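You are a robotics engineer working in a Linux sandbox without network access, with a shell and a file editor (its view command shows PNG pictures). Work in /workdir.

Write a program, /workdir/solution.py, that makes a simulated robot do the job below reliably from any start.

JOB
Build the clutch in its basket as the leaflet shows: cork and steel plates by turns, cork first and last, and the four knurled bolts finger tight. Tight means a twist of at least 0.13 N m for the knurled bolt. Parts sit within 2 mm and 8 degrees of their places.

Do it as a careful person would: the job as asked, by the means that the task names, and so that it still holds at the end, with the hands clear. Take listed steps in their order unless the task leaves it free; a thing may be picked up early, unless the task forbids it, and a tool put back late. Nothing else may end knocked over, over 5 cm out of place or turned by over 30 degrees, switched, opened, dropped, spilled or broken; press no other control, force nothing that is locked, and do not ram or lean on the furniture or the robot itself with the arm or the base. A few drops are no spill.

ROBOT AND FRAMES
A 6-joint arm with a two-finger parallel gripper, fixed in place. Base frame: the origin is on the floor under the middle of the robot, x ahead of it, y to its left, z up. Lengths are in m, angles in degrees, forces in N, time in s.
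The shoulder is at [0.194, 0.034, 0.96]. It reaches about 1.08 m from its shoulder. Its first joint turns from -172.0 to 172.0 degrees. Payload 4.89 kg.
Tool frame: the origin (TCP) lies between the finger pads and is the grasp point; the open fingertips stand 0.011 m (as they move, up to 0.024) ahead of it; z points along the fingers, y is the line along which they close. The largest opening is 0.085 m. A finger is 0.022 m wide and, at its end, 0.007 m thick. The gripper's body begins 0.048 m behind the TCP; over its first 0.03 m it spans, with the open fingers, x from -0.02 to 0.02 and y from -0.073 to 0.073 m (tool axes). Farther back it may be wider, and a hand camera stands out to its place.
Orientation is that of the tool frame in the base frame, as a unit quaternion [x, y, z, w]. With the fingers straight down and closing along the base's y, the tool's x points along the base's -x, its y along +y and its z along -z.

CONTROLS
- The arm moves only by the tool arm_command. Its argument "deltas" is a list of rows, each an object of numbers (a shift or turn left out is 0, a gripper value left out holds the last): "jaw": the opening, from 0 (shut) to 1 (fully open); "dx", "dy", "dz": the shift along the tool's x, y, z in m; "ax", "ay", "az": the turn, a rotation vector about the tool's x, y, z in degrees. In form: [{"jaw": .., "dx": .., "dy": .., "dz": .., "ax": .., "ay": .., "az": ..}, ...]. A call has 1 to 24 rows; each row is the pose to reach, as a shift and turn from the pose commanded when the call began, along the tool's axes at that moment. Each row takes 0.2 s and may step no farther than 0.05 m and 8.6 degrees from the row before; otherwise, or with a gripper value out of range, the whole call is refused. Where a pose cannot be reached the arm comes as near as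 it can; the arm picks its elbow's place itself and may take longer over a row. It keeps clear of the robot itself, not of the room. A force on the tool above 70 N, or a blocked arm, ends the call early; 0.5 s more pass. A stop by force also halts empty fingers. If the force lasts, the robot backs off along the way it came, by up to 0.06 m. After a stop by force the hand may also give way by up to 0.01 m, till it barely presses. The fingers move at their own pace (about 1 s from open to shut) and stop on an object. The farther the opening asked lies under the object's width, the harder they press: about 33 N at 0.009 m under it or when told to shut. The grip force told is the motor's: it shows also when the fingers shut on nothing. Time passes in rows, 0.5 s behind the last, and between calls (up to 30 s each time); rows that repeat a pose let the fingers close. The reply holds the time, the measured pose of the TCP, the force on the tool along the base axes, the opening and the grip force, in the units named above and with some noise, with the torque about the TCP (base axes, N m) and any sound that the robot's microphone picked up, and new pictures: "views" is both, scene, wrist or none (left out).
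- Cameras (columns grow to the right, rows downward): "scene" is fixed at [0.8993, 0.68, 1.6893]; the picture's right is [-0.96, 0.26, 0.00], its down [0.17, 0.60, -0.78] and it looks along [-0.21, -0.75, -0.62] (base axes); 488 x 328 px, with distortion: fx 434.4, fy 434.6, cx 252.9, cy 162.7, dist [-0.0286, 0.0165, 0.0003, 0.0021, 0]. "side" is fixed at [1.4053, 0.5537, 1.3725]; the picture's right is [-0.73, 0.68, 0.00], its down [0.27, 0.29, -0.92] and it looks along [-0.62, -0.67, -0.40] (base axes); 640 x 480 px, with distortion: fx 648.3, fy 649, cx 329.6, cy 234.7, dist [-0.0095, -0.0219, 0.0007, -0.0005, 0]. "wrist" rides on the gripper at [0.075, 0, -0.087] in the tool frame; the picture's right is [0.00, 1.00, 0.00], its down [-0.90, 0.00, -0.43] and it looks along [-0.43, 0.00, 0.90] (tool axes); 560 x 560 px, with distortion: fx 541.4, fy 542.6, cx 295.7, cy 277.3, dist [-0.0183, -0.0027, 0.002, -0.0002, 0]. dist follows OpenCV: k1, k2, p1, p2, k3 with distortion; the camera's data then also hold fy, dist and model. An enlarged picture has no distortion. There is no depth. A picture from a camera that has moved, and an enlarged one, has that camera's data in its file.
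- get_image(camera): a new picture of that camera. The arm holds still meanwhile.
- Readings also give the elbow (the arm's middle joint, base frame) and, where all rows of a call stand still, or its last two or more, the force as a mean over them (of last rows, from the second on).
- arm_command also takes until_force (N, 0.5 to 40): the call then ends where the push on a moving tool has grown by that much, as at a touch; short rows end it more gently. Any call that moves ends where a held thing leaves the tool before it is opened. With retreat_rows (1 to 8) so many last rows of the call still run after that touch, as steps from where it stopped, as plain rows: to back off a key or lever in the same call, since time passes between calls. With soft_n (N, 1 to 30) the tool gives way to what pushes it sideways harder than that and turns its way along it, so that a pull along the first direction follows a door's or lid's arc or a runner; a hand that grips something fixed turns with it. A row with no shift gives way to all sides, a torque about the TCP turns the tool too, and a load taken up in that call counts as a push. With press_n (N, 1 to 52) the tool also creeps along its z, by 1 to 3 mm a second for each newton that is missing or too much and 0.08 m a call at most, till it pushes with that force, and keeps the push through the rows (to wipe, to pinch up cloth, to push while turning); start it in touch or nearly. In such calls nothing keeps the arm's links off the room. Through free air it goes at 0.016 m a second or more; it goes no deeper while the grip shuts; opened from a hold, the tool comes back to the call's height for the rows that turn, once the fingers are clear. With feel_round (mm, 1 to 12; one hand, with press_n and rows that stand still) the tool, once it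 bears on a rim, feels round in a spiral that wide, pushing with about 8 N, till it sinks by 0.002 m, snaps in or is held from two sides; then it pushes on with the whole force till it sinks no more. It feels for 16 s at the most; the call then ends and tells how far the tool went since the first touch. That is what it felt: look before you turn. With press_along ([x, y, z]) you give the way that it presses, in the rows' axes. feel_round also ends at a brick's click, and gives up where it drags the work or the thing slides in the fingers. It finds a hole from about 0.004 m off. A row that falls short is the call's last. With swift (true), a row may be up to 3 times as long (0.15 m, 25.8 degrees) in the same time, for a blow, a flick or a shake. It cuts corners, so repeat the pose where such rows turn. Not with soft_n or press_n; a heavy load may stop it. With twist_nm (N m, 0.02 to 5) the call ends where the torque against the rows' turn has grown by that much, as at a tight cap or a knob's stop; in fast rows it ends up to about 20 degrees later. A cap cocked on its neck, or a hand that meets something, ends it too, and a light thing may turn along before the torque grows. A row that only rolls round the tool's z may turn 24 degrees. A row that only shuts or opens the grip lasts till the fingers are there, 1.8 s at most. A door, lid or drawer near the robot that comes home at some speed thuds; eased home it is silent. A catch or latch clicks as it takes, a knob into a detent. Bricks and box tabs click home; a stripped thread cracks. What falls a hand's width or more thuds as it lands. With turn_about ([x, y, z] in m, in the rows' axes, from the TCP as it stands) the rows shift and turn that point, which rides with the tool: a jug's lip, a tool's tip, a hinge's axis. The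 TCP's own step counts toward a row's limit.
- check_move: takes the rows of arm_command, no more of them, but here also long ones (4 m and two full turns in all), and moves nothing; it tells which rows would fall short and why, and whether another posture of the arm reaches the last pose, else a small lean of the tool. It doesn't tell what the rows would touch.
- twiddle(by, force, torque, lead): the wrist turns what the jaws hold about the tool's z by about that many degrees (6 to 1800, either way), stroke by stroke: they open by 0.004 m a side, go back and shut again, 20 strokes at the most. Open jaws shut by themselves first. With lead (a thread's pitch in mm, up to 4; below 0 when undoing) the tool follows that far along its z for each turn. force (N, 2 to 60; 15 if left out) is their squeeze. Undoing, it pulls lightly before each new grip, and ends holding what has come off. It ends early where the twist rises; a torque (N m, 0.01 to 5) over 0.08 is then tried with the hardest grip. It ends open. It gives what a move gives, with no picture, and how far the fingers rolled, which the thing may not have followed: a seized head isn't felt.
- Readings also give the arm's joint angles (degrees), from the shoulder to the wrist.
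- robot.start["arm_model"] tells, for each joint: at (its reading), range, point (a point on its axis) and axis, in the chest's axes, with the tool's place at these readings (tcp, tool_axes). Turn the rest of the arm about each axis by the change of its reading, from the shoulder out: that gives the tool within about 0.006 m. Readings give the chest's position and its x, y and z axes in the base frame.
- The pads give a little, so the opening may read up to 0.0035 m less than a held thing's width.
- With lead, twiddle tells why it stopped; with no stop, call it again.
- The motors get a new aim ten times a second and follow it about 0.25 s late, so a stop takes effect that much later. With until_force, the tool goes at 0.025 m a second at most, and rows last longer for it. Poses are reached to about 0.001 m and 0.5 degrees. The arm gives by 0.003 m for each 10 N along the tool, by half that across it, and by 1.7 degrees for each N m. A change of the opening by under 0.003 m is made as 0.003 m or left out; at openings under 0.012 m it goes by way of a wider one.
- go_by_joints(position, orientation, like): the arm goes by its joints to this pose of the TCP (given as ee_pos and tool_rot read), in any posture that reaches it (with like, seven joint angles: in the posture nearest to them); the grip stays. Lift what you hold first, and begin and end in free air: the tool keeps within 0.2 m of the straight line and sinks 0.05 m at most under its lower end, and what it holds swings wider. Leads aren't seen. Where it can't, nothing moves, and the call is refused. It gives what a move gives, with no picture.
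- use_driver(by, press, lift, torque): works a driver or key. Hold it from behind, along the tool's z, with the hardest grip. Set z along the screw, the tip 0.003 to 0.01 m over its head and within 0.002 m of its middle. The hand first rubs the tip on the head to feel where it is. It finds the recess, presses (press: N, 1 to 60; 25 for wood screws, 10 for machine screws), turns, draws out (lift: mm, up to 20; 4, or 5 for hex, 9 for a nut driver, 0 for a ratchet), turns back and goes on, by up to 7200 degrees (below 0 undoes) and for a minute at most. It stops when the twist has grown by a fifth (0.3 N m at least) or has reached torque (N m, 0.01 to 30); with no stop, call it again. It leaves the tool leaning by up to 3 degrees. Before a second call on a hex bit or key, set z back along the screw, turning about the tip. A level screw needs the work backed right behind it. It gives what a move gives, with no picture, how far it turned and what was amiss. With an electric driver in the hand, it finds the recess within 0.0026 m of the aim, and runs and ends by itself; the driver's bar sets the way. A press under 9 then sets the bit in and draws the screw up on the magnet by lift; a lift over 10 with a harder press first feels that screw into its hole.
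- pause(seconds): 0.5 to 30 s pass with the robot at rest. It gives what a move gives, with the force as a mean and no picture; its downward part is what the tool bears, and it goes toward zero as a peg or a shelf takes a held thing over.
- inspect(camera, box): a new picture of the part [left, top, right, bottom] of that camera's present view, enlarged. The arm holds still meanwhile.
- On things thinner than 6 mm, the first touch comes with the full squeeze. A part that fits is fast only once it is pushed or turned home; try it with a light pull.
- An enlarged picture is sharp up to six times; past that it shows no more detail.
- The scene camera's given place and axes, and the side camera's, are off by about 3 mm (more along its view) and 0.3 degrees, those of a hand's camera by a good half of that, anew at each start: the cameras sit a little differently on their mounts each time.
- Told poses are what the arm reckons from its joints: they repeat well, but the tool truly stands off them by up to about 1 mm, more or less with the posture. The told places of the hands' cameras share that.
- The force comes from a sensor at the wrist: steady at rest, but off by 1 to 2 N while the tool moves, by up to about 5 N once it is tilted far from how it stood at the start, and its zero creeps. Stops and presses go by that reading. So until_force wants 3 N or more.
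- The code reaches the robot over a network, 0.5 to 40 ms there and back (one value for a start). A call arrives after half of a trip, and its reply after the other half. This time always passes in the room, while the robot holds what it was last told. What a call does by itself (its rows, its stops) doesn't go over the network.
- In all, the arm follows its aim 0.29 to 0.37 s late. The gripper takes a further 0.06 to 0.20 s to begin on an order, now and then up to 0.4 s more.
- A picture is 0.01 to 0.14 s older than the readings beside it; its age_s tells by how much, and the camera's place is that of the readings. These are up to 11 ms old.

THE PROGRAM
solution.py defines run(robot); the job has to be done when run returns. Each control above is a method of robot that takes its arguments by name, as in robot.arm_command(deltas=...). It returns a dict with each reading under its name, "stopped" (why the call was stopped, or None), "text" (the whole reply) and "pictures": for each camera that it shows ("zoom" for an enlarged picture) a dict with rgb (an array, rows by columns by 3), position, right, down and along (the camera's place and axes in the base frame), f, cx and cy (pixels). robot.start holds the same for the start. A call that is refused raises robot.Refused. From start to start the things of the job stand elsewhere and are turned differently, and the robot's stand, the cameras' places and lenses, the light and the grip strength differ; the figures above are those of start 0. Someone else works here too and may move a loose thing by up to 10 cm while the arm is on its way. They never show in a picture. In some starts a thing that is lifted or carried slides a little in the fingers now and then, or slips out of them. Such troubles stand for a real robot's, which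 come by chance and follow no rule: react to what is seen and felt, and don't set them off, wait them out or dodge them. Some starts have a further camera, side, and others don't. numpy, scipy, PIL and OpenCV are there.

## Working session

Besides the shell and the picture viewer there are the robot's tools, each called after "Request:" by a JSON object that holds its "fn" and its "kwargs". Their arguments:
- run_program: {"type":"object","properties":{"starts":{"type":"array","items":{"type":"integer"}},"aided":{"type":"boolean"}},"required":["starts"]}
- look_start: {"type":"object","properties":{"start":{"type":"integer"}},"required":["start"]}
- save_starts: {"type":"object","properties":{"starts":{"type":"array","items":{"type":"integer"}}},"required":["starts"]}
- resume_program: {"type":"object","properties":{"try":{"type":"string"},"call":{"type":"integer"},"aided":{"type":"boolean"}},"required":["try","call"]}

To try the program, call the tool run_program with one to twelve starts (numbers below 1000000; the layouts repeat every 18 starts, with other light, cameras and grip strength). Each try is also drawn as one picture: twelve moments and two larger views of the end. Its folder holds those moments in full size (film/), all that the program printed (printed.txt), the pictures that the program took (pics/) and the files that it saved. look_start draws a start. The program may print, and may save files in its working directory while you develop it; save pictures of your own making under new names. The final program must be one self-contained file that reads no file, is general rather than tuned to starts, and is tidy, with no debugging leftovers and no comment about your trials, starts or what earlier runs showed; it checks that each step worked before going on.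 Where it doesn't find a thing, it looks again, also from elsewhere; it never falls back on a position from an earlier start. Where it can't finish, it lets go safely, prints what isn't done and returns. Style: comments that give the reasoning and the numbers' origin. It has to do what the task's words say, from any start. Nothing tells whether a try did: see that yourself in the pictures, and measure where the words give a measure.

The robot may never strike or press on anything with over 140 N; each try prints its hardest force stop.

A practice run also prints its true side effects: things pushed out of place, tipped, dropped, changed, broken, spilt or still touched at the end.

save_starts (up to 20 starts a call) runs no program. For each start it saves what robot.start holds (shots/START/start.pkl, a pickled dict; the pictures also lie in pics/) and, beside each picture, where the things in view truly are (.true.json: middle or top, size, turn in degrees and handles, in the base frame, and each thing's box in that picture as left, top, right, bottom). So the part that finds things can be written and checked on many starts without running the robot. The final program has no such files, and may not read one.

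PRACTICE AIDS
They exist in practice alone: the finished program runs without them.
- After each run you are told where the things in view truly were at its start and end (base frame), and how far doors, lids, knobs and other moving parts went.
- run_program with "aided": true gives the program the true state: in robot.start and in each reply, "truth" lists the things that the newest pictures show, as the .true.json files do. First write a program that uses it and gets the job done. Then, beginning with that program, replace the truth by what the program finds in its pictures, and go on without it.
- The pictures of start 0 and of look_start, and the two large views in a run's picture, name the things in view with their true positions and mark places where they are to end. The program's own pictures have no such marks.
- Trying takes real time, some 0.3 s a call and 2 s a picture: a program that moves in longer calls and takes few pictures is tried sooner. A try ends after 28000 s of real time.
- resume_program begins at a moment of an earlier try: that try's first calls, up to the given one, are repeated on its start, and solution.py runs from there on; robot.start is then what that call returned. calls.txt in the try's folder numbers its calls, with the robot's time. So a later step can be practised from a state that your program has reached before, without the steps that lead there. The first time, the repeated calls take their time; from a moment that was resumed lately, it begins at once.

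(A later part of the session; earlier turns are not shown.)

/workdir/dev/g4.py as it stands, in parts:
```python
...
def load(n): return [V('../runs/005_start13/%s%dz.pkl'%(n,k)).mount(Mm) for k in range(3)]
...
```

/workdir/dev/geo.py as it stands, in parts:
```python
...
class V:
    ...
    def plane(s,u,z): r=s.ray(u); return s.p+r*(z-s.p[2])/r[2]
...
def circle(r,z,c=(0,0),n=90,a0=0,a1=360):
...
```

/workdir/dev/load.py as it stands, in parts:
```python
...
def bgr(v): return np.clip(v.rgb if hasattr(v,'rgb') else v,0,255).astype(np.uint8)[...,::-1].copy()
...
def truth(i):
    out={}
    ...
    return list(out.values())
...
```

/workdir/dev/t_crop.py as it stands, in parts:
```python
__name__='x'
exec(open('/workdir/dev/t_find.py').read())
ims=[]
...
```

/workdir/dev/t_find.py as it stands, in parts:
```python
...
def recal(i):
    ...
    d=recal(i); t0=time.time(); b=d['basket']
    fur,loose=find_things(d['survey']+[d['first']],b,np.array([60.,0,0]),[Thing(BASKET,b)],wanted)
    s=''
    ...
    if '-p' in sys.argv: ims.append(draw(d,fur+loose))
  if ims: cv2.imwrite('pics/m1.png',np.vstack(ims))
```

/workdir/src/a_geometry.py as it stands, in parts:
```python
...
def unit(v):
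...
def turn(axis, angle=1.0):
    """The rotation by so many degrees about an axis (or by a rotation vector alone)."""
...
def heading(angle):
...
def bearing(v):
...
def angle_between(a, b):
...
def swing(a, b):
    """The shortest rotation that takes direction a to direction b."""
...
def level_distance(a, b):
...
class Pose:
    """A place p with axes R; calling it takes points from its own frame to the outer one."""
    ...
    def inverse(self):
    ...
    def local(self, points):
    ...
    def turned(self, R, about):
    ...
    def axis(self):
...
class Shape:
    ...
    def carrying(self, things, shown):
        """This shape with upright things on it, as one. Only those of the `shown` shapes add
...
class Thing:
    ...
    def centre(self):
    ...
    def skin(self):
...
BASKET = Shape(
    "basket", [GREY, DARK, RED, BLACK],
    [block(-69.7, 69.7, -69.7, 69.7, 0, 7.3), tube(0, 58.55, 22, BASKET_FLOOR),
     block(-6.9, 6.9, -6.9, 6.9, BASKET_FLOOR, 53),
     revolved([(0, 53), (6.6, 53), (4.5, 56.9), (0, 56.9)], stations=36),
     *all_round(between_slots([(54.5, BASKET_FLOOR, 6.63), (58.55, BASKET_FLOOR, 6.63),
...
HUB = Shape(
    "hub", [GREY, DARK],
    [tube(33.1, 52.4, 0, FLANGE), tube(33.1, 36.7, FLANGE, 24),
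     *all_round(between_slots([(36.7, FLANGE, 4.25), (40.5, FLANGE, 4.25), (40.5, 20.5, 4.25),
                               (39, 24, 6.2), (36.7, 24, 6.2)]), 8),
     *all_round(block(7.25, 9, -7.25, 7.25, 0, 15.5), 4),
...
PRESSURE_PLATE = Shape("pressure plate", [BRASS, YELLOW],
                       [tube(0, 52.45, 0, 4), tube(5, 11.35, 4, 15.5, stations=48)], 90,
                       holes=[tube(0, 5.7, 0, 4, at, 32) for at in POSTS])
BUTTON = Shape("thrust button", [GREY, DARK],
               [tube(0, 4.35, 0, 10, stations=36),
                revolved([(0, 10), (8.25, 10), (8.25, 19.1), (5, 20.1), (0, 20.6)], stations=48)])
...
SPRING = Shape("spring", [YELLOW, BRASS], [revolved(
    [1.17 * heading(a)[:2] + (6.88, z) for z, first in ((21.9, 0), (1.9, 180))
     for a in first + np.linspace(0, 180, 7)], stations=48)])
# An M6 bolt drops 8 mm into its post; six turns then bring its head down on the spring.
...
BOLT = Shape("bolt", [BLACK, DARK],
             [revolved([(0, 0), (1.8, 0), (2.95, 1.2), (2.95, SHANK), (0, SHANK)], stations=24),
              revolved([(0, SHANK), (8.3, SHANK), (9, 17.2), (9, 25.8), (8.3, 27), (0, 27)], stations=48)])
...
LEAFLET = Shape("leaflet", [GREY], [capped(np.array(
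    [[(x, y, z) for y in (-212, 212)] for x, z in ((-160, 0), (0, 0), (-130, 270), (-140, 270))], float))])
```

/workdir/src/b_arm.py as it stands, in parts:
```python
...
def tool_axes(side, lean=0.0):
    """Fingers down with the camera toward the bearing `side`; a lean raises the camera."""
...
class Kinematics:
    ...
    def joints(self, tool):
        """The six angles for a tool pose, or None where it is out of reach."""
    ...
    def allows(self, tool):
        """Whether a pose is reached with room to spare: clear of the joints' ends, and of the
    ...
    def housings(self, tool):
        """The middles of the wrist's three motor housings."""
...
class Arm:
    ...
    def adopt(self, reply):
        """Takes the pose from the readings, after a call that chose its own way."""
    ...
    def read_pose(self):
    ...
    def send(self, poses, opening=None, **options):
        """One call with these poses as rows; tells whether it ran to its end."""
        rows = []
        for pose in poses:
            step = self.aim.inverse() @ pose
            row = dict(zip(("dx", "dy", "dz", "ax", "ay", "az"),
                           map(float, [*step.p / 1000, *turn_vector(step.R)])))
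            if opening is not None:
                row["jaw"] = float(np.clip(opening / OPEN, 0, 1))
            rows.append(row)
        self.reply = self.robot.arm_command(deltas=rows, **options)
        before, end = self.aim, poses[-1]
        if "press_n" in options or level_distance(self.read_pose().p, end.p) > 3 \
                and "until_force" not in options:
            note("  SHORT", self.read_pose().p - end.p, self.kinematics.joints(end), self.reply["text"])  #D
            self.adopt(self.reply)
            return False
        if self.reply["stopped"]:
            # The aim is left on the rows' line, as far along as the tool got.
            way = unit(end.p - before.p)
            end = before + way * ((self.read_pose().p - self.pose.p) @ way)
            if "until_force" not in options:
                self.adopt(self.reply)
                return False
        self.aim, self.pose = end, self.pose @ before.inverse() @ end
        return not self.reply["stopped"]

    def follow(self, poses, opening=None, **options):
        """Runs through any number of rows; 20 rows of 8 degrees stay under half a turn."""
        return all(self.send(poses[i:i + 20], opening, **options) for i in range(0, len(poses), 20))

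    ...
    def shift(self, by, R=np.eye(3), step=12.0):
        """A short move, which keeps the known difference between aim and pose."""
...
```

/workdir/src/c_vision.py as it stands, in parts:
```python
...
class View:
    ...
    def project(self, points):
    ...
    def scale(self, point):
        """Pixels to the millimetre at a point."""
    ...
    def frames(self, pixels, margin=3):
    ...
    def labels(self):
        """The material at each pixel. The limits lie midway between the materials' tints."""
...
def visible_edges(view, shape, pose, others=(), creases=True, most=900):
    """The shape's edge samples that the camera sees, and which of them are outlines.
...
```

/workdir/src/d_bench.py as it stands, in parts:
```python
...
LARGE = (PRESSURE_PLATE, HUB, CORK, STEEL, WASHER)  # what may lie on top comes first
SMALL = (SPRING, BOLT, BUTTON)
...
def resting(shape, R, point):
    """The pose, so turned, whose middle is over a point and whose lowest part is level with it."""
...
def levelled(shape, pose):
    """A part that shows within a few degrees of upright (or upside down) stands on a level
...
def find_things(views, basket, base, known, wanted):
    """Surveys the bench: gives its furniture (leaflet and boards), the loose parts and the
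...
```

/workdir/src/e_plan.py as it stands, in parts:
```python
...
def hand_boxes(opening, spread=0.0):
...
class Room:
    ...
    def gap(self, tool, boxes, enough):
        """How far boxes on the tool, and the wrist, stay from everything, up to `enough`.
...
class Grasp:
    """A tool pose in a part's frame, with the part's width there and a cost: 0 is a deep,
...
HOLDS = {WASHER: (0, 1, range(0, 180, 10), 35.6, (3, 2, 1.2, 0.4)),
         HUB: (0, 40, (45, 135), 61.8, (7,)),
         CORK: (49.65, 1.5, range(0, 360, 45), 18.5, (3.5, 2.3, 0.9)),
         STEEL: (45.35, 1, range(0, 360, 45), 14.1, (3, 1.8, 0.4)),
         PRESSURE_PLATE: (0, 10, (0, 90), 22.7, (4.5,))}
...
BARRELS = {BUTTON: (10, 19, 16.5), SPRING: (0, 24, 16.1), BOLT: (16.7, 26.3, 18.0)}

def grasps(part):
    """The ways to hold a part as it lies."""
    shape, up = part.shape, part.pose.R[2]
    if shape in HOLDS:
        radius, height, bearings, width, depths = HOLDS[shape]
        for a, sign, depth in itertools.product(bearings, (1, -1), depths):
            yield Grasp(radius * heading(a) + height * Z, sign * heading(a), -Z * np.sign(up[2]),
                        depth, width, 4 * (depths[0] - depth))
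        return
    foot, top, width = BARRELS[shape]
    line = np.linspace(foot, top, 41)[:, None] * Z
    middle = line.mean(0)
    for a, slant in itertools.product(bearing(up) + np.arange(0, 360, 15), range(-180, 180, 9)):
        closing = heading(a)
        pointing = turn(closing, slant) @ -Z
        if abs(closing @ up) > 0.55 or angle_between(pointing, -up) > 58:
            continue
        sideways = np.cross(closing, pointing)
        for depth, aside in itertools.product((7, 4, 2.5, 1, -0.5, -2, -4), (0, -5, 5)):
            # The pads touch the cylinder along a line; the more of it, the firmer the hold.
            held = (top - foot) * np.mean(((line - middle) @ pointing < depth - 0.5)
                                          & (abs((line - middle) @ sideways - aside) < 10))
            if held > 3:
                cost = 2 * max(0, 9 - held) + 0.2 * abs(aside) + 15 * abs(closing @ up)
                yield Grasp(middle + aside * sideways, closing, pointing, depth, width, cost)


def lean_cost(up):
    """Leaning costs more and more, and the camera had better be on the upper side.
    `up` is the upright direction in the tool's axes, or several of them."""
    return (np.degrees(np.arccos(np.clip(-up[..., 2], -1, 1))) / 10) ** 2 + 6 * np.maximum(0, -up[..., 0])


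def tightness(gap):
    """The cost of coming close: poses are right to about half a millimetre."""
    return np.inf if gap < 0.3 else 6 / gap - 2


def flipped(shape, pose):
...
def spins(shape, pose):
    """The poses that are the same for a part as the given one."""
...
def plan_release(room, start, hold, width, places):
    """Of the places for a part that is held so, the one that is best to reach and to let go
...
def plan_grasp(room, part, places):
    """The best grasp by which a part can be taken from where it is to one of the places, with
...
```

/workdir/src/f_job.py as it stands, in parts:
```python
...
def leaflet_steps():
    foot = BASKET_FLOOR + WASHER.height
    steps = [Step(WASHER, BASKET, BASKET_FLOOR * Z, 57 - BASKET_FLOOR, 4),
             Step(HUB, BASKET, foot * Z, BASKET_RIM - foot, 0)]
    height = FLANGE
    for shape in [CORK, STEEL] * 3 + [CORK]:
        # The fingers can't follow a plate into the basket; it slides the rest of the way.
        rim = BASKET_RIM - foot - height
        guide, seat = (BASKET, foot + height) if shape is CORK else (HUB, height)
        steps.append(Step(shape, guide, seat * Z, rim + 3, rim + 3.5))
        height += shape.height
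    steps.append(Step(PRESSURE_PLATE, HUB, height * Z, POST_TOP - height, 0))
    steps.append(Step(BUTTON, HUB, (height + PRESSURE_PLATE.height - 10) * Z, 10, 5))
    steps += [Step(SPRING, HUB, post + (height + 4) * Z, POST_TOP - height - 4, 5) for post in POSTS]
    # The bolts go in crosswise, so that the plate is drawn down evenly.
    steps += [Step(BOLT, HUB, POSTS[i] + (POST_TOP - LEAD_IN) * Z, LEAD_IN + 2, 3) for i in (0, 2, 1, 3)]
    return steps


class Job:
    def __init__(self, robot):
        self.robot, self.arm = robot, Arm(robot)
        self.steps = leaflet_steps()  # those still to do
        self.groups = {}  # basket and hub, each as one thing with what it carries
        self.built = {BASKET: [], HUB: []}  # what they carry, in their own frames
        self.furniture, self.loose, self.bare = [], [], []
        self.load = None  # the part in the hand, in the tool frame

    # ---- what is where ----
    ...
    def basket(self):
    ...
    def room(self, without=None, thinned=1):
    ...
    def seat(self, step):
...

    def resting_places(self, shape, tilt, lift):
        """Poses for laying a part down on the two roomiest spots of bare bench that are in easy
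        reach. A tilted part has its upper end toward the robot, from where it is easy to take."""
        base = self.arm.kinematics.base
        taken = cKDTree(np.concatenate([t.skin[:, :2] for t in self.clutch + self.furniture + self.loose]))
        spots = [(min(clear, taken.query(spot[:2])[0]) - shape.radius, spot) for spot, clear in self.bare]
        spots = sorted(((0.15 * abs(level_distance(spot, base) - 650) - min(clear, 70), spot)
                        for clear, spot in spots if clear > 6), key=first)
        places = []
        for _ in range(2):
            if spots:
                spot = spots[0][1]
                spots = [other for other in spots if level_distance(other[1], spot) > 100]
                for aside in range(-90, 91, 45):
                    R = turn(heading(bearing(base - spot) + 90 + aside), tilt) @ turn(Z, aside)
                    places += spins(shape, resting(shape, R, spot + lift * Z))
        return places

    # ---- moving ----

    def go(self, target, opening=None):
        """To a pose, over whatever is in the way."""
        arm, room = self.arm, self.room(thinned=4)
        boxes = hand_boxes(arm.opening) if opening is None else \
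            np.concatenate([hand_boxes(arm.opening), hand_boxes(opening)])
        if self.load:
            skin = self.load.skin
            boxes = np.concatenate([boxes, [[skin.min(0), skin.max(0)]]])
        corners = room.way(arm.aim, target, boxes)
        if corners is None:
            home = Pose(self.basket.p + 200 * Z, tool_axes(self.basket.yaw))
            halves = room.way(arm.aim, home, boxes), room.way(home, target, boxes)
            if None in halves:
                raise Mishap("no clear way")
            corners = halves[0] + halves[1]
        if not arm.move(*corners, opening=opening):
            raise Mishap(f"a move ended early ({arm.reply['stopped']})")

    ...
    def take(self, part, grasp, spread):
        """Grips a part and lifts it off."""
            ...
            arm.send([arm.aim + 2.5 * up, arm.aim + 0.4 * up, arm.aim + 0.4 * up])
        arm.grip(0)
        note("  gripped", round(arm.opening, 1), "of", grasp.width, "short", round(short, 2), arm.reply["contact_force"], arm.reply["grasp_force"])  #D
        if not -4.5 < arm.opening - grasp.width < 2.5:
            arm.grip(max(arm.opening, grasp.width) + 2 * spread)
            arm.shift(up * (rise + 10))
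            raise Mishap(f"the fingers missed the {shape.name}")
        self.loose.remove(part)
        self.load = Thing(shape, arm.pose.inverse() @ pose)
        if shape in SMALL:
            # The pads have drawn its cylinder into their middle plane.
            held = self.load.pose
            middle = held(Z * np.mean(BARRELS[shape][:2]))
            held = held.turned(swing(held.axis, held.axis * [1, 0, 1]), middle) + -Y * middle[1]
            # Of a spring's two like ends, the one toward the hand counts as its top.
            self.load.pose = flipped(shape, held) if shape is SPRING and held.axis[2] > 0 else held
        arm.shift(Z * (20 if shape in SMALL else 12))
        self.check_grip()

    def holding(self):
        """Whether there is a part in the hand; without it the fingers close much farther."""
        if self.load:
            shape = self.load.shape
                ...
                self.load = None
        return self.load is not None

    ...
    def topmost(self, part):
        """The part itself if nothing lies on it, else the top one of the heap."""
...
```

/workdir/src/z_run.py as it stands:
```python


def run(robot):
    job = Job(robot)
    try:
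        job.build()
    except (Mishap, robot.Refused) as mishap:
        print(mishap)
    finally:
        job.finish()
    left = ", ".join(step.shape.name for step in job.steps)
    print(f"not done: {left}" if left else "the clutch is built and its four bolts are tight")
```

```bash
cd /workdir && python3 - <<'EOF'
def sub(p,old,new):
    s=open(p).read(); assert s.count(old)==1,(p,old,s.count(old)); open(p,'w').write(s.replace(old,new))
s=open('src/b_arm.py').read(); i=s.index('        before, end = self.aim, poses[-1]'); j=s.index('    def follow(')
s=s[:i]+'''        before, end, there = self.aim, poses[-1], self.read_pose()
        if "until_force" in options:
            if self.reply["stopped"]:
                # The aim is left on the rows' line, as far along as the tool got.
                way = unit(end.p - before.p)
                end = before + way * ((there.p - self.pose.p) @ way)
        elif self.reply["stopped"] or np.linalg.norm(there.p - end.p) > 4 + np.linalg.norm(end.p - before.p) / 100:
            note("  SHORT", there.p - end.p, self.kinematics.joints(end), self.reply["stopped"])  #D
            self.adopt(self.reply)
            return False
        self.aim, self.pose = end, self.pose @ before.inverse() @ end
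        return not self.reply["stopped"]

'''+s[j:]
open('src/b_arm.py','w').write(s)
sub('src/a_geometry.py','for z, first in ((21.9, 0), (1.9, 180))\n     for a in first + np','for z, start in ((21.9, 0), (1.9, 180))\n     for a in start + np')
sub('dev/t_find.py','fur,loose=find_things','fur,loose,bare=find_things')
EOF
cat > dev/t_plan.py <<'EOF'
__name__='x'
exec(open('/workdir/dev/t_find.py').read())
import types,os
costs=[]
def note(*a):
    if a[0]=='   grasp cost': costs.append(a[1])
for i in [int(a) for a in sys.argv[1:] if a[0]!='-']:
    d=recal(i); b=d['basket']
    job=Job(types.SimpleNamespace(start=pickle.load(open(f'/workdir/shots/{i}/start.pkl','rb'))))
    job.groups[BASKET]=Thing(BASKET,b)
    job.furniture,job.loose,job.bare=find_things(d['survey']+[d['first']],b,np.array([60.,0,0]),[Thing(BASKET,b)],wanted)
    for t in job.loose: t.pose=levelled(t.shape,t.pose)
    out=[]; t0=time.time(); tm=0
    for step in job.steps:
        for _ in range(3):
            parts=sorted((t for t in job.loose if t.shape is step.shape),key=lambda t:(job.topmost(t) is not t,-t.sure))
            if not parts: out.append('NONE '+step.shape.name); break
            part=parts[0]; top=job.topmost(part); t1=time.time()
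            if top is part:
                plan=plan_grasp(job.room(part),part,spins(step.shape,job.seat(step)+step.drop*Z)); tm=max(tm,time.time()-t1)
                if plan:
                    if costs[-1]>58 or step.shape in LARGE and costs[-1]>12: out.append(f'{step.shape.name} {costs[-1]}')
                    job.loose.remove(part); break
            t1=time.time()
            places=job.resting_places(top.shape,*((90,1) if top.shape in SMALL else (0,4)))
            plan=plan_grasp(job.room(top),top,places); tm=max(tm,time.time()-t1)
            out.append(f"ASIDE[{top.shape.name}{'' if top is part else ' on '+part.shape.name} {b.local(top.centre).round()} tilt {angle_between(top.pose.axis,Z):.0f} cost {costs[-1] if places else 'noplace'}]")
            if not plan: out.append('FAIL'); job.loose.remove(part); break
            _,place=plan_release(job.room(top),top.pose@plan[0].tool,plan[0].tool,plan[0].width,places); top.pose=place
        pose=job.seat(step)+(-6*Z if step.shape is BOLT else 0*Z)
        if step.shape is HUB: job.groups[HUB]=Thing(HUB,pose)
        else:
            g,bl=job.groups[step.guide],job.built[step.guide]; bl.append(Thing(step.shape,g.pose.inverse()@pose)); g.shape=step.guide.carrying(bl,(PRESSURE_PLATE,BOLT))
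    print(i,f'{time.time()-t0:.0f}s max {tm:.0f}s','clear',round(max(c for p,c in job.bare)),'; '.join(out),flush=True)
EOF
(python3 dev/t_plan.py 0 1 2 3 4 5 6 7 8 > /tmp/p1.txt 2>&1 &) ; timeout 570 python3 dev/t_plan.py 9 10 11 12 13 14 15 16 17 > /tmp/p2.txt 2>&1; sleep 5; cat /tmp/p1.txt /tmp/p2.txt
```

```text
0 5s max 1s clear 122 
1 11s max 2s clear 102 ASIDE[thrust button [ 86. -49.   9.] tilt 77 cost 9.8]; ASIDE[thrust button [ 162. -528.    9.] tilt 90 cost 0.2]; ASIDE[thrust button [ 186. -588.    9.] tilt 90 cost 0.0]; ASIDE[bolt [ -5. 470.   8.] tilt 87 cost 5.8]; ASIDE[bolt [ 68. 470.   9.] tilt 93 cost 43.7]
2 7s max 2s clear 132 ASIDE[bolt [ 70. 500.   7.] tilt 90 cost 0.6]
3 5s max 1s clear 115 pressure plate 14.0; ASIDE[bolt [ 89. 500.   8.] tilt 89 cost 0.8]
4 5s max 1s clear 135 ASIDE[bolt [-35. 509.  10.] tilt 88 cost 0.8]
5 5s max 0s clear 135 ASIDE[pressure plate on steel plate [ -3. 253.  25.] tilt 2 cost 90]; FAIL; bolt 69.9
6 7s max 1s clear 129 ASIDE[pressure plate on steel plate [ 39. 260.  23.] tilt 9 cost 90]; FAIL; bolt 75.1; ASIDE[bolt [-40. 440.   8.] tilt 89 cost 0.6]
7 8s max 1s clear 139 ASIDE[bolt [ 21. 494.   6.] tilt 90 cost 0.9]; ASIDE[bolt [147. 446.  26.] tilt 88 cost 38.3]
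8 5s max 1s clear 136 bolt 71.8
9 5s max 1s clear 155 
10 8s max 2s clear 98 ASIDE[pressure plate on steel plate [-15. 261.  26.] tilt 2 cost 0.1]; ASIDE[bolt [ 88. 439.  16.] tilt 91 cost 90]; FAIL; bolt 74.5
11 6s max 1s clear 160 ASIDE[pressure plate on steel plate [ 64. 260.  23.] tilt 10 cost 1.1]; ASIDE[bolt [-59. 446.   7.] tilt 90 cost 0.7]
12 6s max 1s clear 100 ASIDE[pressure plate on steel plate [ 15. 248.  25.] tilt 1 cost 0.1]; ASIDE[bolt [147. 497.  10.] tilt 89 cost 0.9]
13 11s max 4s clear 154 ASIDE[bolt [151. 425.  15.] tilt 9 cost 90]; FAIL
14 6s max 1s clear 172 ASIDE[pressure plate on steel plate [ 58. 254.  22.] tilt 10 cost 1.0]; ASIDE[bolt [171. 467.  14.] tilt 87 cost 90]; FAIL
15 5s max 1s clear 135 bolt 61.5
16 6s max 1s clear 118 ASIDE[pressure plate [-33. 287.  21.] tilt 16 cost 90]; FAIL; ASIDE[bolt [ 28. 472.   8.] tilt 89 cost 4.4]
17 6s max 1s clear 161 ASIDE[bolt [104. 451.  12.] tilt 90 cost 90]; FAIL
```

```bash
cd /workdir && cat > /tmp/dbg.py <<'EOF'
__name__='x'
exec(open('/workdir/dev/t_find.py').read())
import types
def crop(v,p,r=20,size=390):
    c=v.project(p); h=r*v.scale(p); k=size/(2*h)
    M=np.array([[k,0,size/2-k*c[0]],[0,k,size/2-k*c[1]]]); return cv2.warpAffine(bgr(v),M,(size,size),flags=cv2.INTER_CUBIC),M
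ims=[]
for i,sh,at in [(1,BUTTON,[86,-49]),(5,PRESSURE_PLATE,[-3,253]),(6,PRESSURE_PLATE,[39,260]),(16,PRESSURE_PLATE,[-33,287]),(10,BOLT,[88,439]),(13,BOLT,[151,425]),(14,BOLT,[171,467]),(17,BOLT,[104,451])]:
    d=recal(i); b=d['basket']; vs=d['survey']+[d['first']]
    fur,loose,bare=find_things(vs,b,np.array([60.,0,0]),[Thing(BASKET,b)],wanted)
    t=min([t for t in loose if t.shape is sh],key=lambda t:level_distance(b.local(t.centre),at))
    print(i,t.centre.round(),t.pose.axis.round(2),round(t.sure,2),[(x['name'][:5],x['centre'],x['tilt']) for x in truth(i) if level_distance(x['p'],t.centre)<60],[ (o.shape.name,o.centre.round()) for o in loose if o is not t and level_distance(o.centre,t.centre)<t.shape.radius+o.shape.radius+10])
    v=max(vs,key=lambda v:v.frames(v.project(t.centre),40)*(v.labels[tuple(np.clip(np.int32(v.project(t.centre))[::-1],0,559))]>0)/np.linalg.norm(v.camera.p-t.centre))
    im,M=crop(v,t.centre,sh.radius*1.3+30)
    for o in loose+fur:
        if o.shape is LEAFLET: continue
        e,_=visible_edges(v,o.shape,o.pose)
        for p in v.project(o.pose(e[:,0]))@M[:,:2].T+M[:,2] if len(e) else []: cv2.circle(im,tuple(int(round(c*16)) for c in p),12,(255,0,255) if o in loose else (255,0,0),-1,cv2.LINE_AA,4)
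    cv2.putText(im,str(i),(5,20),0,.6,(255,255,255),2); ims.append(im)
cv2.imwrite('pics/m1.png',np.vstack([np.hstack(ims[:4]),np.hstack(ims[4:])]))
EOF
python3 /tmp/dbg.py
```

```text
1 [ 501. -502.  749.] [0.8  0.56 0.23] 1.25 [('thrus', [0.502, -0.503, 0.748], 69)] []
5 [ 351. -638.  765.] [-0.02 -0.03  1.  ] 1.64 [('press', [0.351, -0.638, 0.767], 1)] [('steel plate', array([ 416., -585.,  758.]))]
6 [ 314. -684.  763.] [-0.13  0.1   0.99] 1.62 [('press', [0.315, -0.683, 0.764], 9)] [('steel plate', array([ 207., -660.,  758.])), ('steel plate', array([ 415., -656.,  758.]))]
16 [ 382. -789.  760.] [ 0.2  -0.18  0.96] 1.62 [('press', [0.383, -0.788, 0.761], 15)] []
10 [ 225. -775.  756.] [ 0.95  0.3  -0.01] 1.74 [] []
13 [  50. -650.  755.] [-0.16  0.03  0.99] 1.57 [] []
14 [  41. -631.  753.] [ 0.26 -0.96  0.05] 1.67 [] []
17 [ 205. -630.  752.] [-0.09  1.   -0.01] 1.75 [('knurl', [0.154, -0.609, 0.757], 90)] []
```

View /workdir/pics/m1.png

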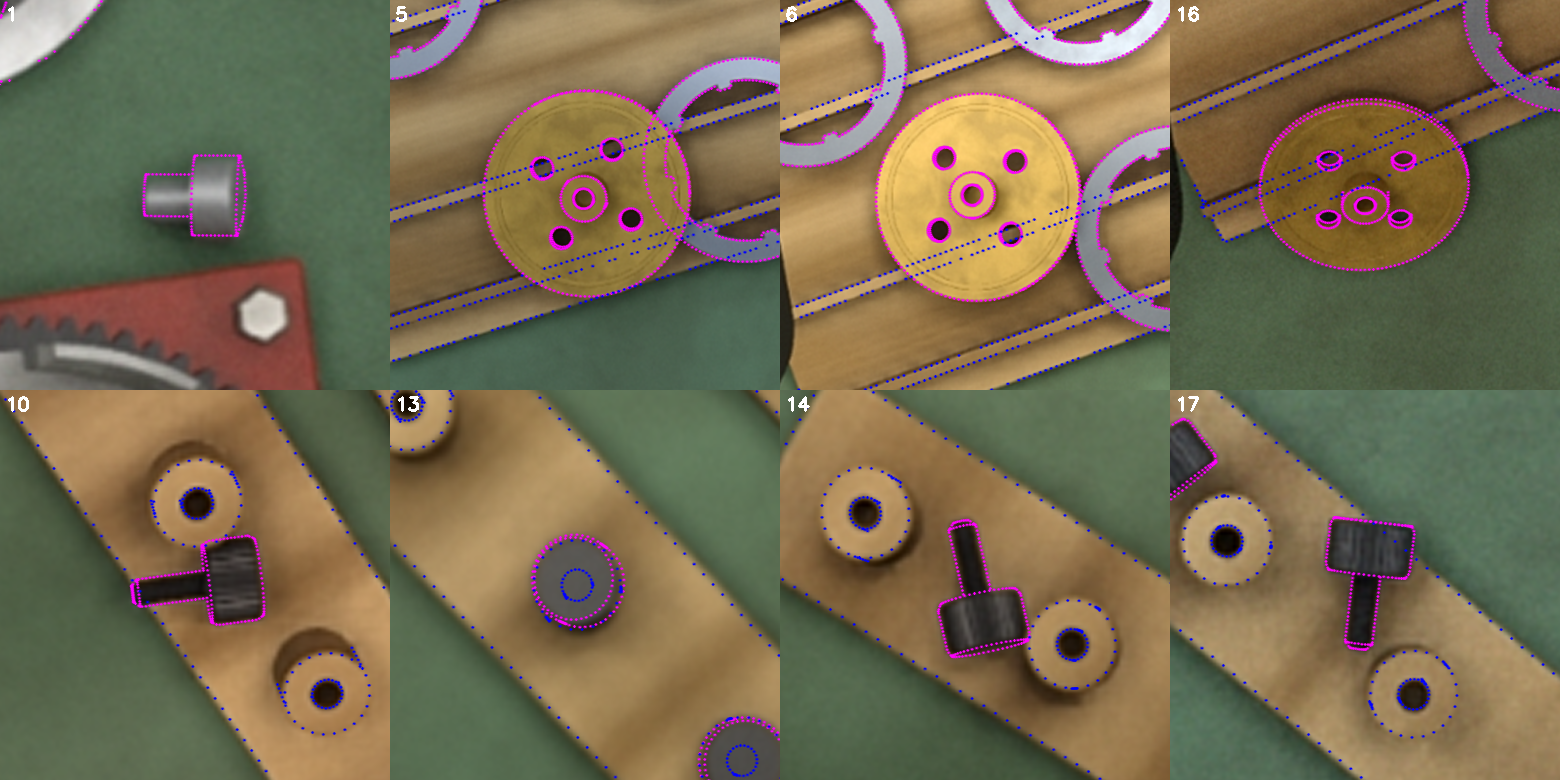

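```bash
cd /workdir && cat > /tmp/dbg.py <<'EOF'
__name__='x'
exec(open('/workdir/dev/t_find.py').read())
import types
for i in (5,6,16):
    d=recal(i); b=d['basket']; vs=d['survey']+[d['first']]
    job=Job(types.SimpleNamespace(start=pickle.load(open(f'/workdir/shots/{i}/start.pkl','rb'))))
    job.groups[BASKET]=Thing(BASKET,b)
    job.furniture,job.loose,job.bare=find_things(vs,b,np.array([60.,0,0]),[Thing(BASKET,b)],wanted)
    t=[t for t in job.loose if t.shape is PRESSURE_PLATE][0]; room=job.room(t); k=job.arm.kinematics
    print(i,[(f.shape.name,round(f.shape.radius),b.local(f.pose.p).round(),round(f.pose.yaw-b.yaw)) for f in job.furniture if f.shape is LEAFLET])
    for g in grasps(t):
        tool=t.pose@g.tool; bx=hand_boxes(g.width,2)
        print('  ',k.allows(tool),k.joints(tool).round(),[round(room.gap(tool,bx[[j]],30),1) for j in range(len(bx))],room.points.query(k.housings(tool))[0].round())
EOF
python3 /tmp/dbg.py
```

```text
5 [('leaflet', 266, array([-222.,   82.,    0.]), -1)]
   True [-77.  42.  86. 127.  89. -30.] [np.float64(7.2), np.float64(7.9), 30, np.float64(7.1), np.float64(11.3), 30, 30, 30, 30] [272. 258. 274.]
   True [-77.  42.  86. 127.  89. 150.] [np.float64(7.1), np.float64(11.3), 30, np.float64(7.2), np.float64(7.9), 30, 30, 30, 30] [272. 258. 274.]
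   True [ -77.   42.   86.  127.   89. -120.] [np.float64(4.9), np.float64(8.0), 30, np.float64(11.4), np.float64(9.2), 30, 30, 30, 30] [272. 258. 274.]
   True [-77.  42.  86. 127.  89.  60.] [np.float64(11.4), np.float64(9.2), 30, np.float64(4.9), np.float64(8.0), 30, 30, 30, 30] [272. 258. 274.]
6 [('leaflet', 266, array([-250., -147.,    0.]), -6)]
   True [-83.  43.  89. 138.  83. -14.] [np.float64(7.2), np.float64(10.5), 30, np.float64(9.8), np.float64(12.8), 30, 30, 30, 30] [265. 254. 260.]
   True [-83.  43.  89. 138.  83. 166.] [np.float64(9.8), np.float64(12.8), 30, np.float64(7.2), np.float64(10.5), 30, 30, 30, 30] [265. 254. 260.]
   True [ -83.   43.   89.  138.   83. -104.] [np.float64(9.2), np.float64(11.7), 30, np.float64(6.3), np.float64(9.0), 30, 30, 30, 30] [265. 254. 260.]
   True [-83.  43.  89. 138.  83.  76.] [np.float64(6.3), np.float64(9.0), 30, np.float64(9.2), np.float64(11.7), 30, 30, 30, 30] [265. 254. 260.]
16 [('leaflet', 266, array([-216., -134.,    0.]), -8)]
   False [-74.  79.  12.  77.  98.  -6.] [0.0, 0.0, 0.0, 0.0, 0.0, 0.0, 0.0, 0.0, 0.0] [273. 281. 268.]
   False [-74.  79.  12.  77.  98. 174.] [0.0, 0.0, 0.0, 0.0, 0.0, 0.0, 0.0, 0.0, 0.0] [273. 281. 268.]
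   False [-74.  79.  12.  77.  98. -96.] [0.0, 0.0, 0.0, 0.0, 0.0, 0.0, 0.0, 0.0, 0.0] [273. 281. 268.]
   False [-74.  79.  12.  77.  98.  84.] [0.0, 0.0, 0.0, 0.0, 0.0, 0.0, 0.0, 0.0, 0.0] [273. 281. 268.]
```

```bash
cd /workdir && cat > dev/ed.py <<'EOF'
def sub(p,old,new):
    p='/workdir/'+p; s=open(p).read(); assert s.count(old)==1,(p,old,s.count(old)); open(p,'w').write(s.replace(old,new))
def between(p,a,b,new):
    p='/workdir/'+p; s=open(p).read(); i=s.index(a); j=s.index(b,i) if b else len(s); open(p,'w').write(s[:i]+new+s[j:])
EOF
python3 - <<'EOF'
exec(open('dev/ed.py').read())
between('src/e_plan.py','def grasps(part):','def lean_cost','''def grasps(part):
    """The ways to hold a part as it lies."""
    shape, up = part.shape, part.pose.R[2]
    if shape in HOLDS:
        radius, height, bearings, width, depths = HOLDS[shape]
        for a, sign, depth, slant in itertools.product(bearings, (1, -1), depths, (0, -10, 10, -20, 20)):
            # At a slant it is a corner of the 22 mm wide finger that goes deepest.
            left = depth - 11 * abs(np.sin(np.radians(slant)))
            if left > 0.3:
                yield Grasp(radius * heading(a) + height * Z, sign * heading(a),
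                            turn(heading(a), slant) @ -Z * np.sign(up[2]), left, width, 4 * (depths[0] - left))
        return
    foot, top, width = BARRELS[shape]
    line = np.linspace(foot, top, 41)[:, None] * Z
    middle = line.mean(0)
    for a, slant in itertools.product(bearing(up) + np.arange(0, 360, 15), range(-180, 180, 9)):
        closing = heading(a)
        pointing = turn(closing, slant) @ -Z
        if abs(closing @ up) > 0.55 or angle_between(pointing, -up) > 58:
            continue
        sideways = np.cross(closing, pointing)
        for depth, aside in itertools.product((7, 4, 2.5, 1, -0.5, -2, -4), (0, -5, 5)):
            # The pads touch the cylinder along a line; the more of it, the firmer the hold.
            held = (top - foot) * np.mean(((line - middle) @ pointing < depth - 0.5)
                                          & (abs((line - middle) @ sideways - aside) < 10))
            if held > 3:
                cost = 2 * max(0, 9 - held) + 0.2 * abs(aside) + 15 * abs(closing @ up)
                yield Grasp(middle + aside * sideways, closing, pointing, depth, width, cost)
    # One that lies against something can still be taken by its two ends, to be laid elsewhere.
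    if abs(up[2]) < 0.5:
        for closing, slant, depth, aside in itertools.product((Z, -Z), range(-30, 31, 15), (6, 3), range(-8, 9, 4)):
            pointing = -heading(bearing(up) + slant)
            yield Grasp(shape.middle + aside * np.cross(closing, pointing), closing, pointing, depth,
                        shape.height, 16 - depth + abs(aside))


''')
between('src/f_job.py','    def resting_places(','    # ---- moving','''    def resting_places(self, shape, tilt, lift):
        """Poses for laying a part down on the two best spots of bare bench: roomy, near the
        basket, and with reach to spare for a leaning hand. A tilted part has its upper end
        rather toward the robot, from where it is easy to take."""
        kinematics = self.arm.kinematics
        taken = cKDTree(np.concatenate([t.skin[:, :2] for t in self.clutch + self.furniture + self.loose]))
        spots = [(min(clear, taken.query(spot[:2])[0]) - shape.radius, spot) for spot, clear in self.bare]
        spots = [(level_distance(spot, self.basket.p) / 15 - min(clear, 60), spot) for clear, spot in spots if clear > 6]
        chosen, places = [], []
        for _, spot in sorted(spots, key=first):
            home = bearing(kinematics.base - spot)
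            if len(chosen) < 2 and all(level_distance(spot, other) > 100 for other in chosen) and all(
                    kinematics.allows(Pose(spot + 80 * heading(a), tool_axes(home))) for a in range(0, 360, 90)):
                chosen.append(spot)
                for aside in range(-90, 91, 45):
                    R = turn(heading(home + 90 + aside), tilt) @ turn(Z, aside)
                    places += spins(shape, resting(shape, R, spot + lift * Z))
        return places

''')
between('src/f_job.py','''        self.load = Thing(shape, arm.pose.inverse() @ pose)''','''        arm.shift(Z * (20 if''','''        held = arm.pose.inverse() @ pose
        if shape in SMALL and grasp.width == BARRELS[shape][2]:
            # The pads have drawn its cylinder into their middle plane.
            middle = held(Z * np.mean(BARRELS[shape][:2]))
            held = held.turned(swing(held.axis, held.axis * [1, 0, 1]), middle) + -Y * middle[1]
        if shape is SPRING and held.axis[2] > 0:
            held = flipped(shape, held)  # of its two like ends, the one toward the hand is the top
        self.load, self.load_width = Thing(shape, held), grasp.width
''')
between('src/f_job.py','''        if self.load:
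            shape = self.load.shape
            if self.arm.opening <''','''        return self.load is not None''','''        if self.load and self.arm.opening < self.load_width - 6:
            self.load = None
''')
sub('src/f_job.py','''        self.load = None  # the part in the hand, in the tool frame
''','''        self.load, self.load_width = None, 0  # the part in the hand, in the tool frame
''')
sub('src/f_job.py','- 10) * Z, 10, 5))','- 10) * Z, 10, 6))')
EOF
(python3 dev/t_plan.py 1 2 5 6 7 > /tmp/p1.txt 2>&1 &) ; timeout 570 python3 dev/t_plan.py 10 13 14 16 17 > /tmp/p2.txt 2>&1; sleep 5; cat /tmp/p1.txt /tmp/p2.txt
```

```text
1 8s max 2s clear 102 thrust button 74.3; ASIDE[bolt [ -5. 470.   8.] tilt 87 cost 5.4]; ASIDE[bolt [ 68. 470.   9.] tilt 93 cost 21.3]
2 7s max 1s clear 132 ASIDE[bolt [ 70. 500.   7.] tilt 90 cost 0.6]; bolt 65.4
5 5s max 0s clear 135 ASIDE[pressure plate on steel plate [ -3. 253.  25.] tilt 2 cost 0.1]; bolt 69.9
6 6s max 1s clear 129 ASIDE[pressure plate on steel plate [ 39. 260.  23.] tilt 9 cost 0.8]; bolt 75.1; ASIDE[bolt [-40. 440.   8.] tilt 89 cost 0.7]
7 7s max 1s clear 139 ASIDE[bolt [ 21. 494.   6.] tilt 90 cost 1.0]; ASIDE[bolt [147. 446.  26.] tilt 88 cost 14.3]
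10 8s max 1s clear 98 ASIDE[pressure plate on steel plate [-15. 261.  26.] tilt 2 cost 0.2]; ASIDE[bolt [ 88. 439.  16.] tilt 91 cost 11.0]; bolt 74.5
13 11s max 4s clear 154 ASIDE[bolt [151. 425.  15.] tilt 9 cost 90]; FAIL
14 7s max 1s clear 172 ASIDE[pressure plate on steel plate [ 58. 254.  22.] tilt 10 cost 1.0]; ASIDE[bolt [171. 467.  14.] tilt 87 cost 90]; FAIL
16 6s max 1s clear 118 ASIDE[pressure plate [-33. 287.  21.] tilt 16 cost 10.3]; ASIDE[bolt [ 28. 472.   8.] tilt 89 cost 4.5]
17 7s max 1s clear 161 ASIDE[bolt [104. 451.  12.] tilt 90 cost 90]; FAIL
```

```bash
cd /workdir && ls && ls src dev runs && wc -l src/*.py && cat dev/build.py && cat dev/wrap.py
```

```text
dev
pics
runs
shots
solution.py
src
start0
dev:
base.py
base2.py
base3.py
build.py
ed.py
f_basket.py
f_boards.py
f_parts.py
fit.py
fit2.py
g1.py
g2.py
g3.py
g4.py
geo.py
kin.py
load.py
mont.py
show.py
survey_run.py
t_col.py
t_crop.py
t_find.py
t_lay.py
t_plan.py
t_red.py
t_v.py
wrap.py
x13.pkl
x_kin.py
x_tw.py

runs:
002_start13
003_start13
004_start13
005_start13
006_start13
007_start13
008_start13
009_start13
010_start0
010_start1
010_start2
010_start3
010_start4
010_start5
011_start10
011_start11
011_start12
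011_start13
011_start14
011_start15
011_start16
011_start5
011_start6
011_start7
011_start8
011_start9
012_start11
012_start17
012_start6
012_start7
013_start13
014_start13
015_start13
016_start13
017_start13
018_start13
019_start13
020_start13
021_start14
022_start13
023_start13
024_start13
025_start13
026_start13

src:
a_geometry.py
b_arm.py
c_vision.py
d_bench.py
e_plan.py
f_job.py
z_run.py
  334 src/a_geometry.py
  241 src/b_arm.py
  283 src/c_vision.py
  287 src/d_bench.py
  194 src/e_plan.py
  523 src/f_job.py
   12 src/z_run.py
 1874 total
"""build.py [final] [stop=N] [resume=path] [exp=file]"""
import sys,glob,re
a=dict(x.split('=') if '=' in x else (x,1) for x in sys.argv[1:])
src=''.join(open(f).read() for f in sorted(glob.glob('/workdir/src/[a-y]_*.py')))
if 'final' in a:
    src=''.join(l for l in src.splitlines(True) if not l.rstrip().endswith('#D'))+open('/workdir/src/z_run.py').read()
else:
    res=a.get('resume'); res=res and '/workdir/'+res
    src+=open('/workdir/dev/wrap.py').read()+f"\nSTOP_AT={a.get('stop',99)}\nMAX_ATTEMPT={a.get('tries',5)}\nRESUME={res!r}\nEXPERIMENT=None\n"
    if 'exp' in a: src+=open(a['exp']).read()+'\nEXPERIMENT=experiment\n'
open('/workdir/solution.py','w').write(src); compile(src,'s','exec')


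import pickle as _pk, time as _time, copyreg as _cr, traceback as _tb
np.set_printoptions(suppress=True, linewidth=200)
_log = open('log.txt', 'a'); _T0 = _time.time(); _N = {'calls': 0, 'keep': 0}
def note(*a):
    print(f"[{_N['calls']:4d} {_time.time()-_T0:5.0f}]", *a, file=_log, flush=True)
def _shape_by_name(n): return globals()[n]
_SH = {id(v): k for k, v in list(globals().items()) if isinstance(v, Shape)}
class _P(_pk.Pickler):
    def persistent_id(self, o):
        if isinstance(o, Shape) and id(o) in _SH: return ('S', _SH[id(o)])
        if isinstance(o, _Robot): return ('R',)
        if isinstance(o, type) and o.__name__ in globals() and globals()[o.__name__] is o: return ('S', o.__name__)
class _U(_pk.Unpickler):
    def persistent_load(self, p): return globals()[p[1]] if p[0] == 'S' else _N['robot']
def keep(tag, views, things):
    _N['keep'] += 1
    d = dict(views=[dict(jpg=cv2.imencode('.png', v.rgb)[1], f=v.f, c=v.centre, told=v.told, camera=v.camera, opening=v.opening, cast=v.cast) for v in views], things=[t if id(t.shape) in _SH else Thing(BASKET if t.shape.name == 'basket' else HUB, t.pose) for t in things])
    with open(f"k{_N['keep']:03d}_{tag}.pkl", 'wb') as f: _P(f).dump(d)
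    note('     kept', f"k{_N['keep']:03d}_{tag}") if 0 else 0
def checkpoint(job, attempt=0):
    n = 19 - len(job.steps)
    if not attempt: note(f"== step {n} {job.steps[0].shape.name if job.steps else ''} k{_N['keep']} clock {job.arm.reply['clock']:.0f}")
    with open(f"cp{_N['calls']:04d}.pkl", 'wb') as f: _P(f).dump((job, _N['keep'], attempt))
    if n >= STOP_AT or attempt >= MAX_ATTEMPT: raise SystemExit
class _Robot:
    def __init__(self, r): self.r = r; self.start = r.start; self.Refused = r.Refused
    def __getattr__(self, name):
        def call(**k):
            out = getattr(self.r, name)(**k); _N['calls'] += 1
            if out.get('stopped') and 'until_force' not in k: note('  STOPPED', name, out['stopped'])
            return out
        return call
def _build(job, attempt):
    if not job.groups:
        job.find_basket(); job.survey(0 * Z)
    while job.steps:
        if attempt:
            for number in range(attempt, ATTEMPTS):
                try: job.attempt(job.steps[0], number); break
                except Mishap as m: note("MISHAP", m, "k", _N["keep"]); checkpoint(job, number + 1)
            else: raise SystemExit
            attempt = 0
        else:
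            checkpoint(job); job.do(job.steps[0])
        job.steps.pop(0)
    job.finish()
def run(robot):
    import resource
    robot = _N['robot'] = _Robot(robot); attempt = 0
    if RESUME:
        job, _N['keep'], *a = _U(open(RESUME, 'rb')).load(); _N['calls'] = int(RESUME[-8:-4]); attempt = a[0] if a else 0
        job.steps = leaflet_steps()[19 - len(job.steps):]
    else: job = Job(robot)
    try: EXPERIMENT(job) if EXPERIMENT else _build(job, attempt)
    except SystemExit: pass
    except Exception: note(_tb.format_exc()); print(_tb.format_exc()[-150:])
    note('END steps left', len(job.steps), 'clock', job.arm.reply['clock'], 'cpu', round(_time.process_time()), 'MB', resource.getrusage(0).ru_maxrss // 1024)
    print('steps left', len(job.steps))
```

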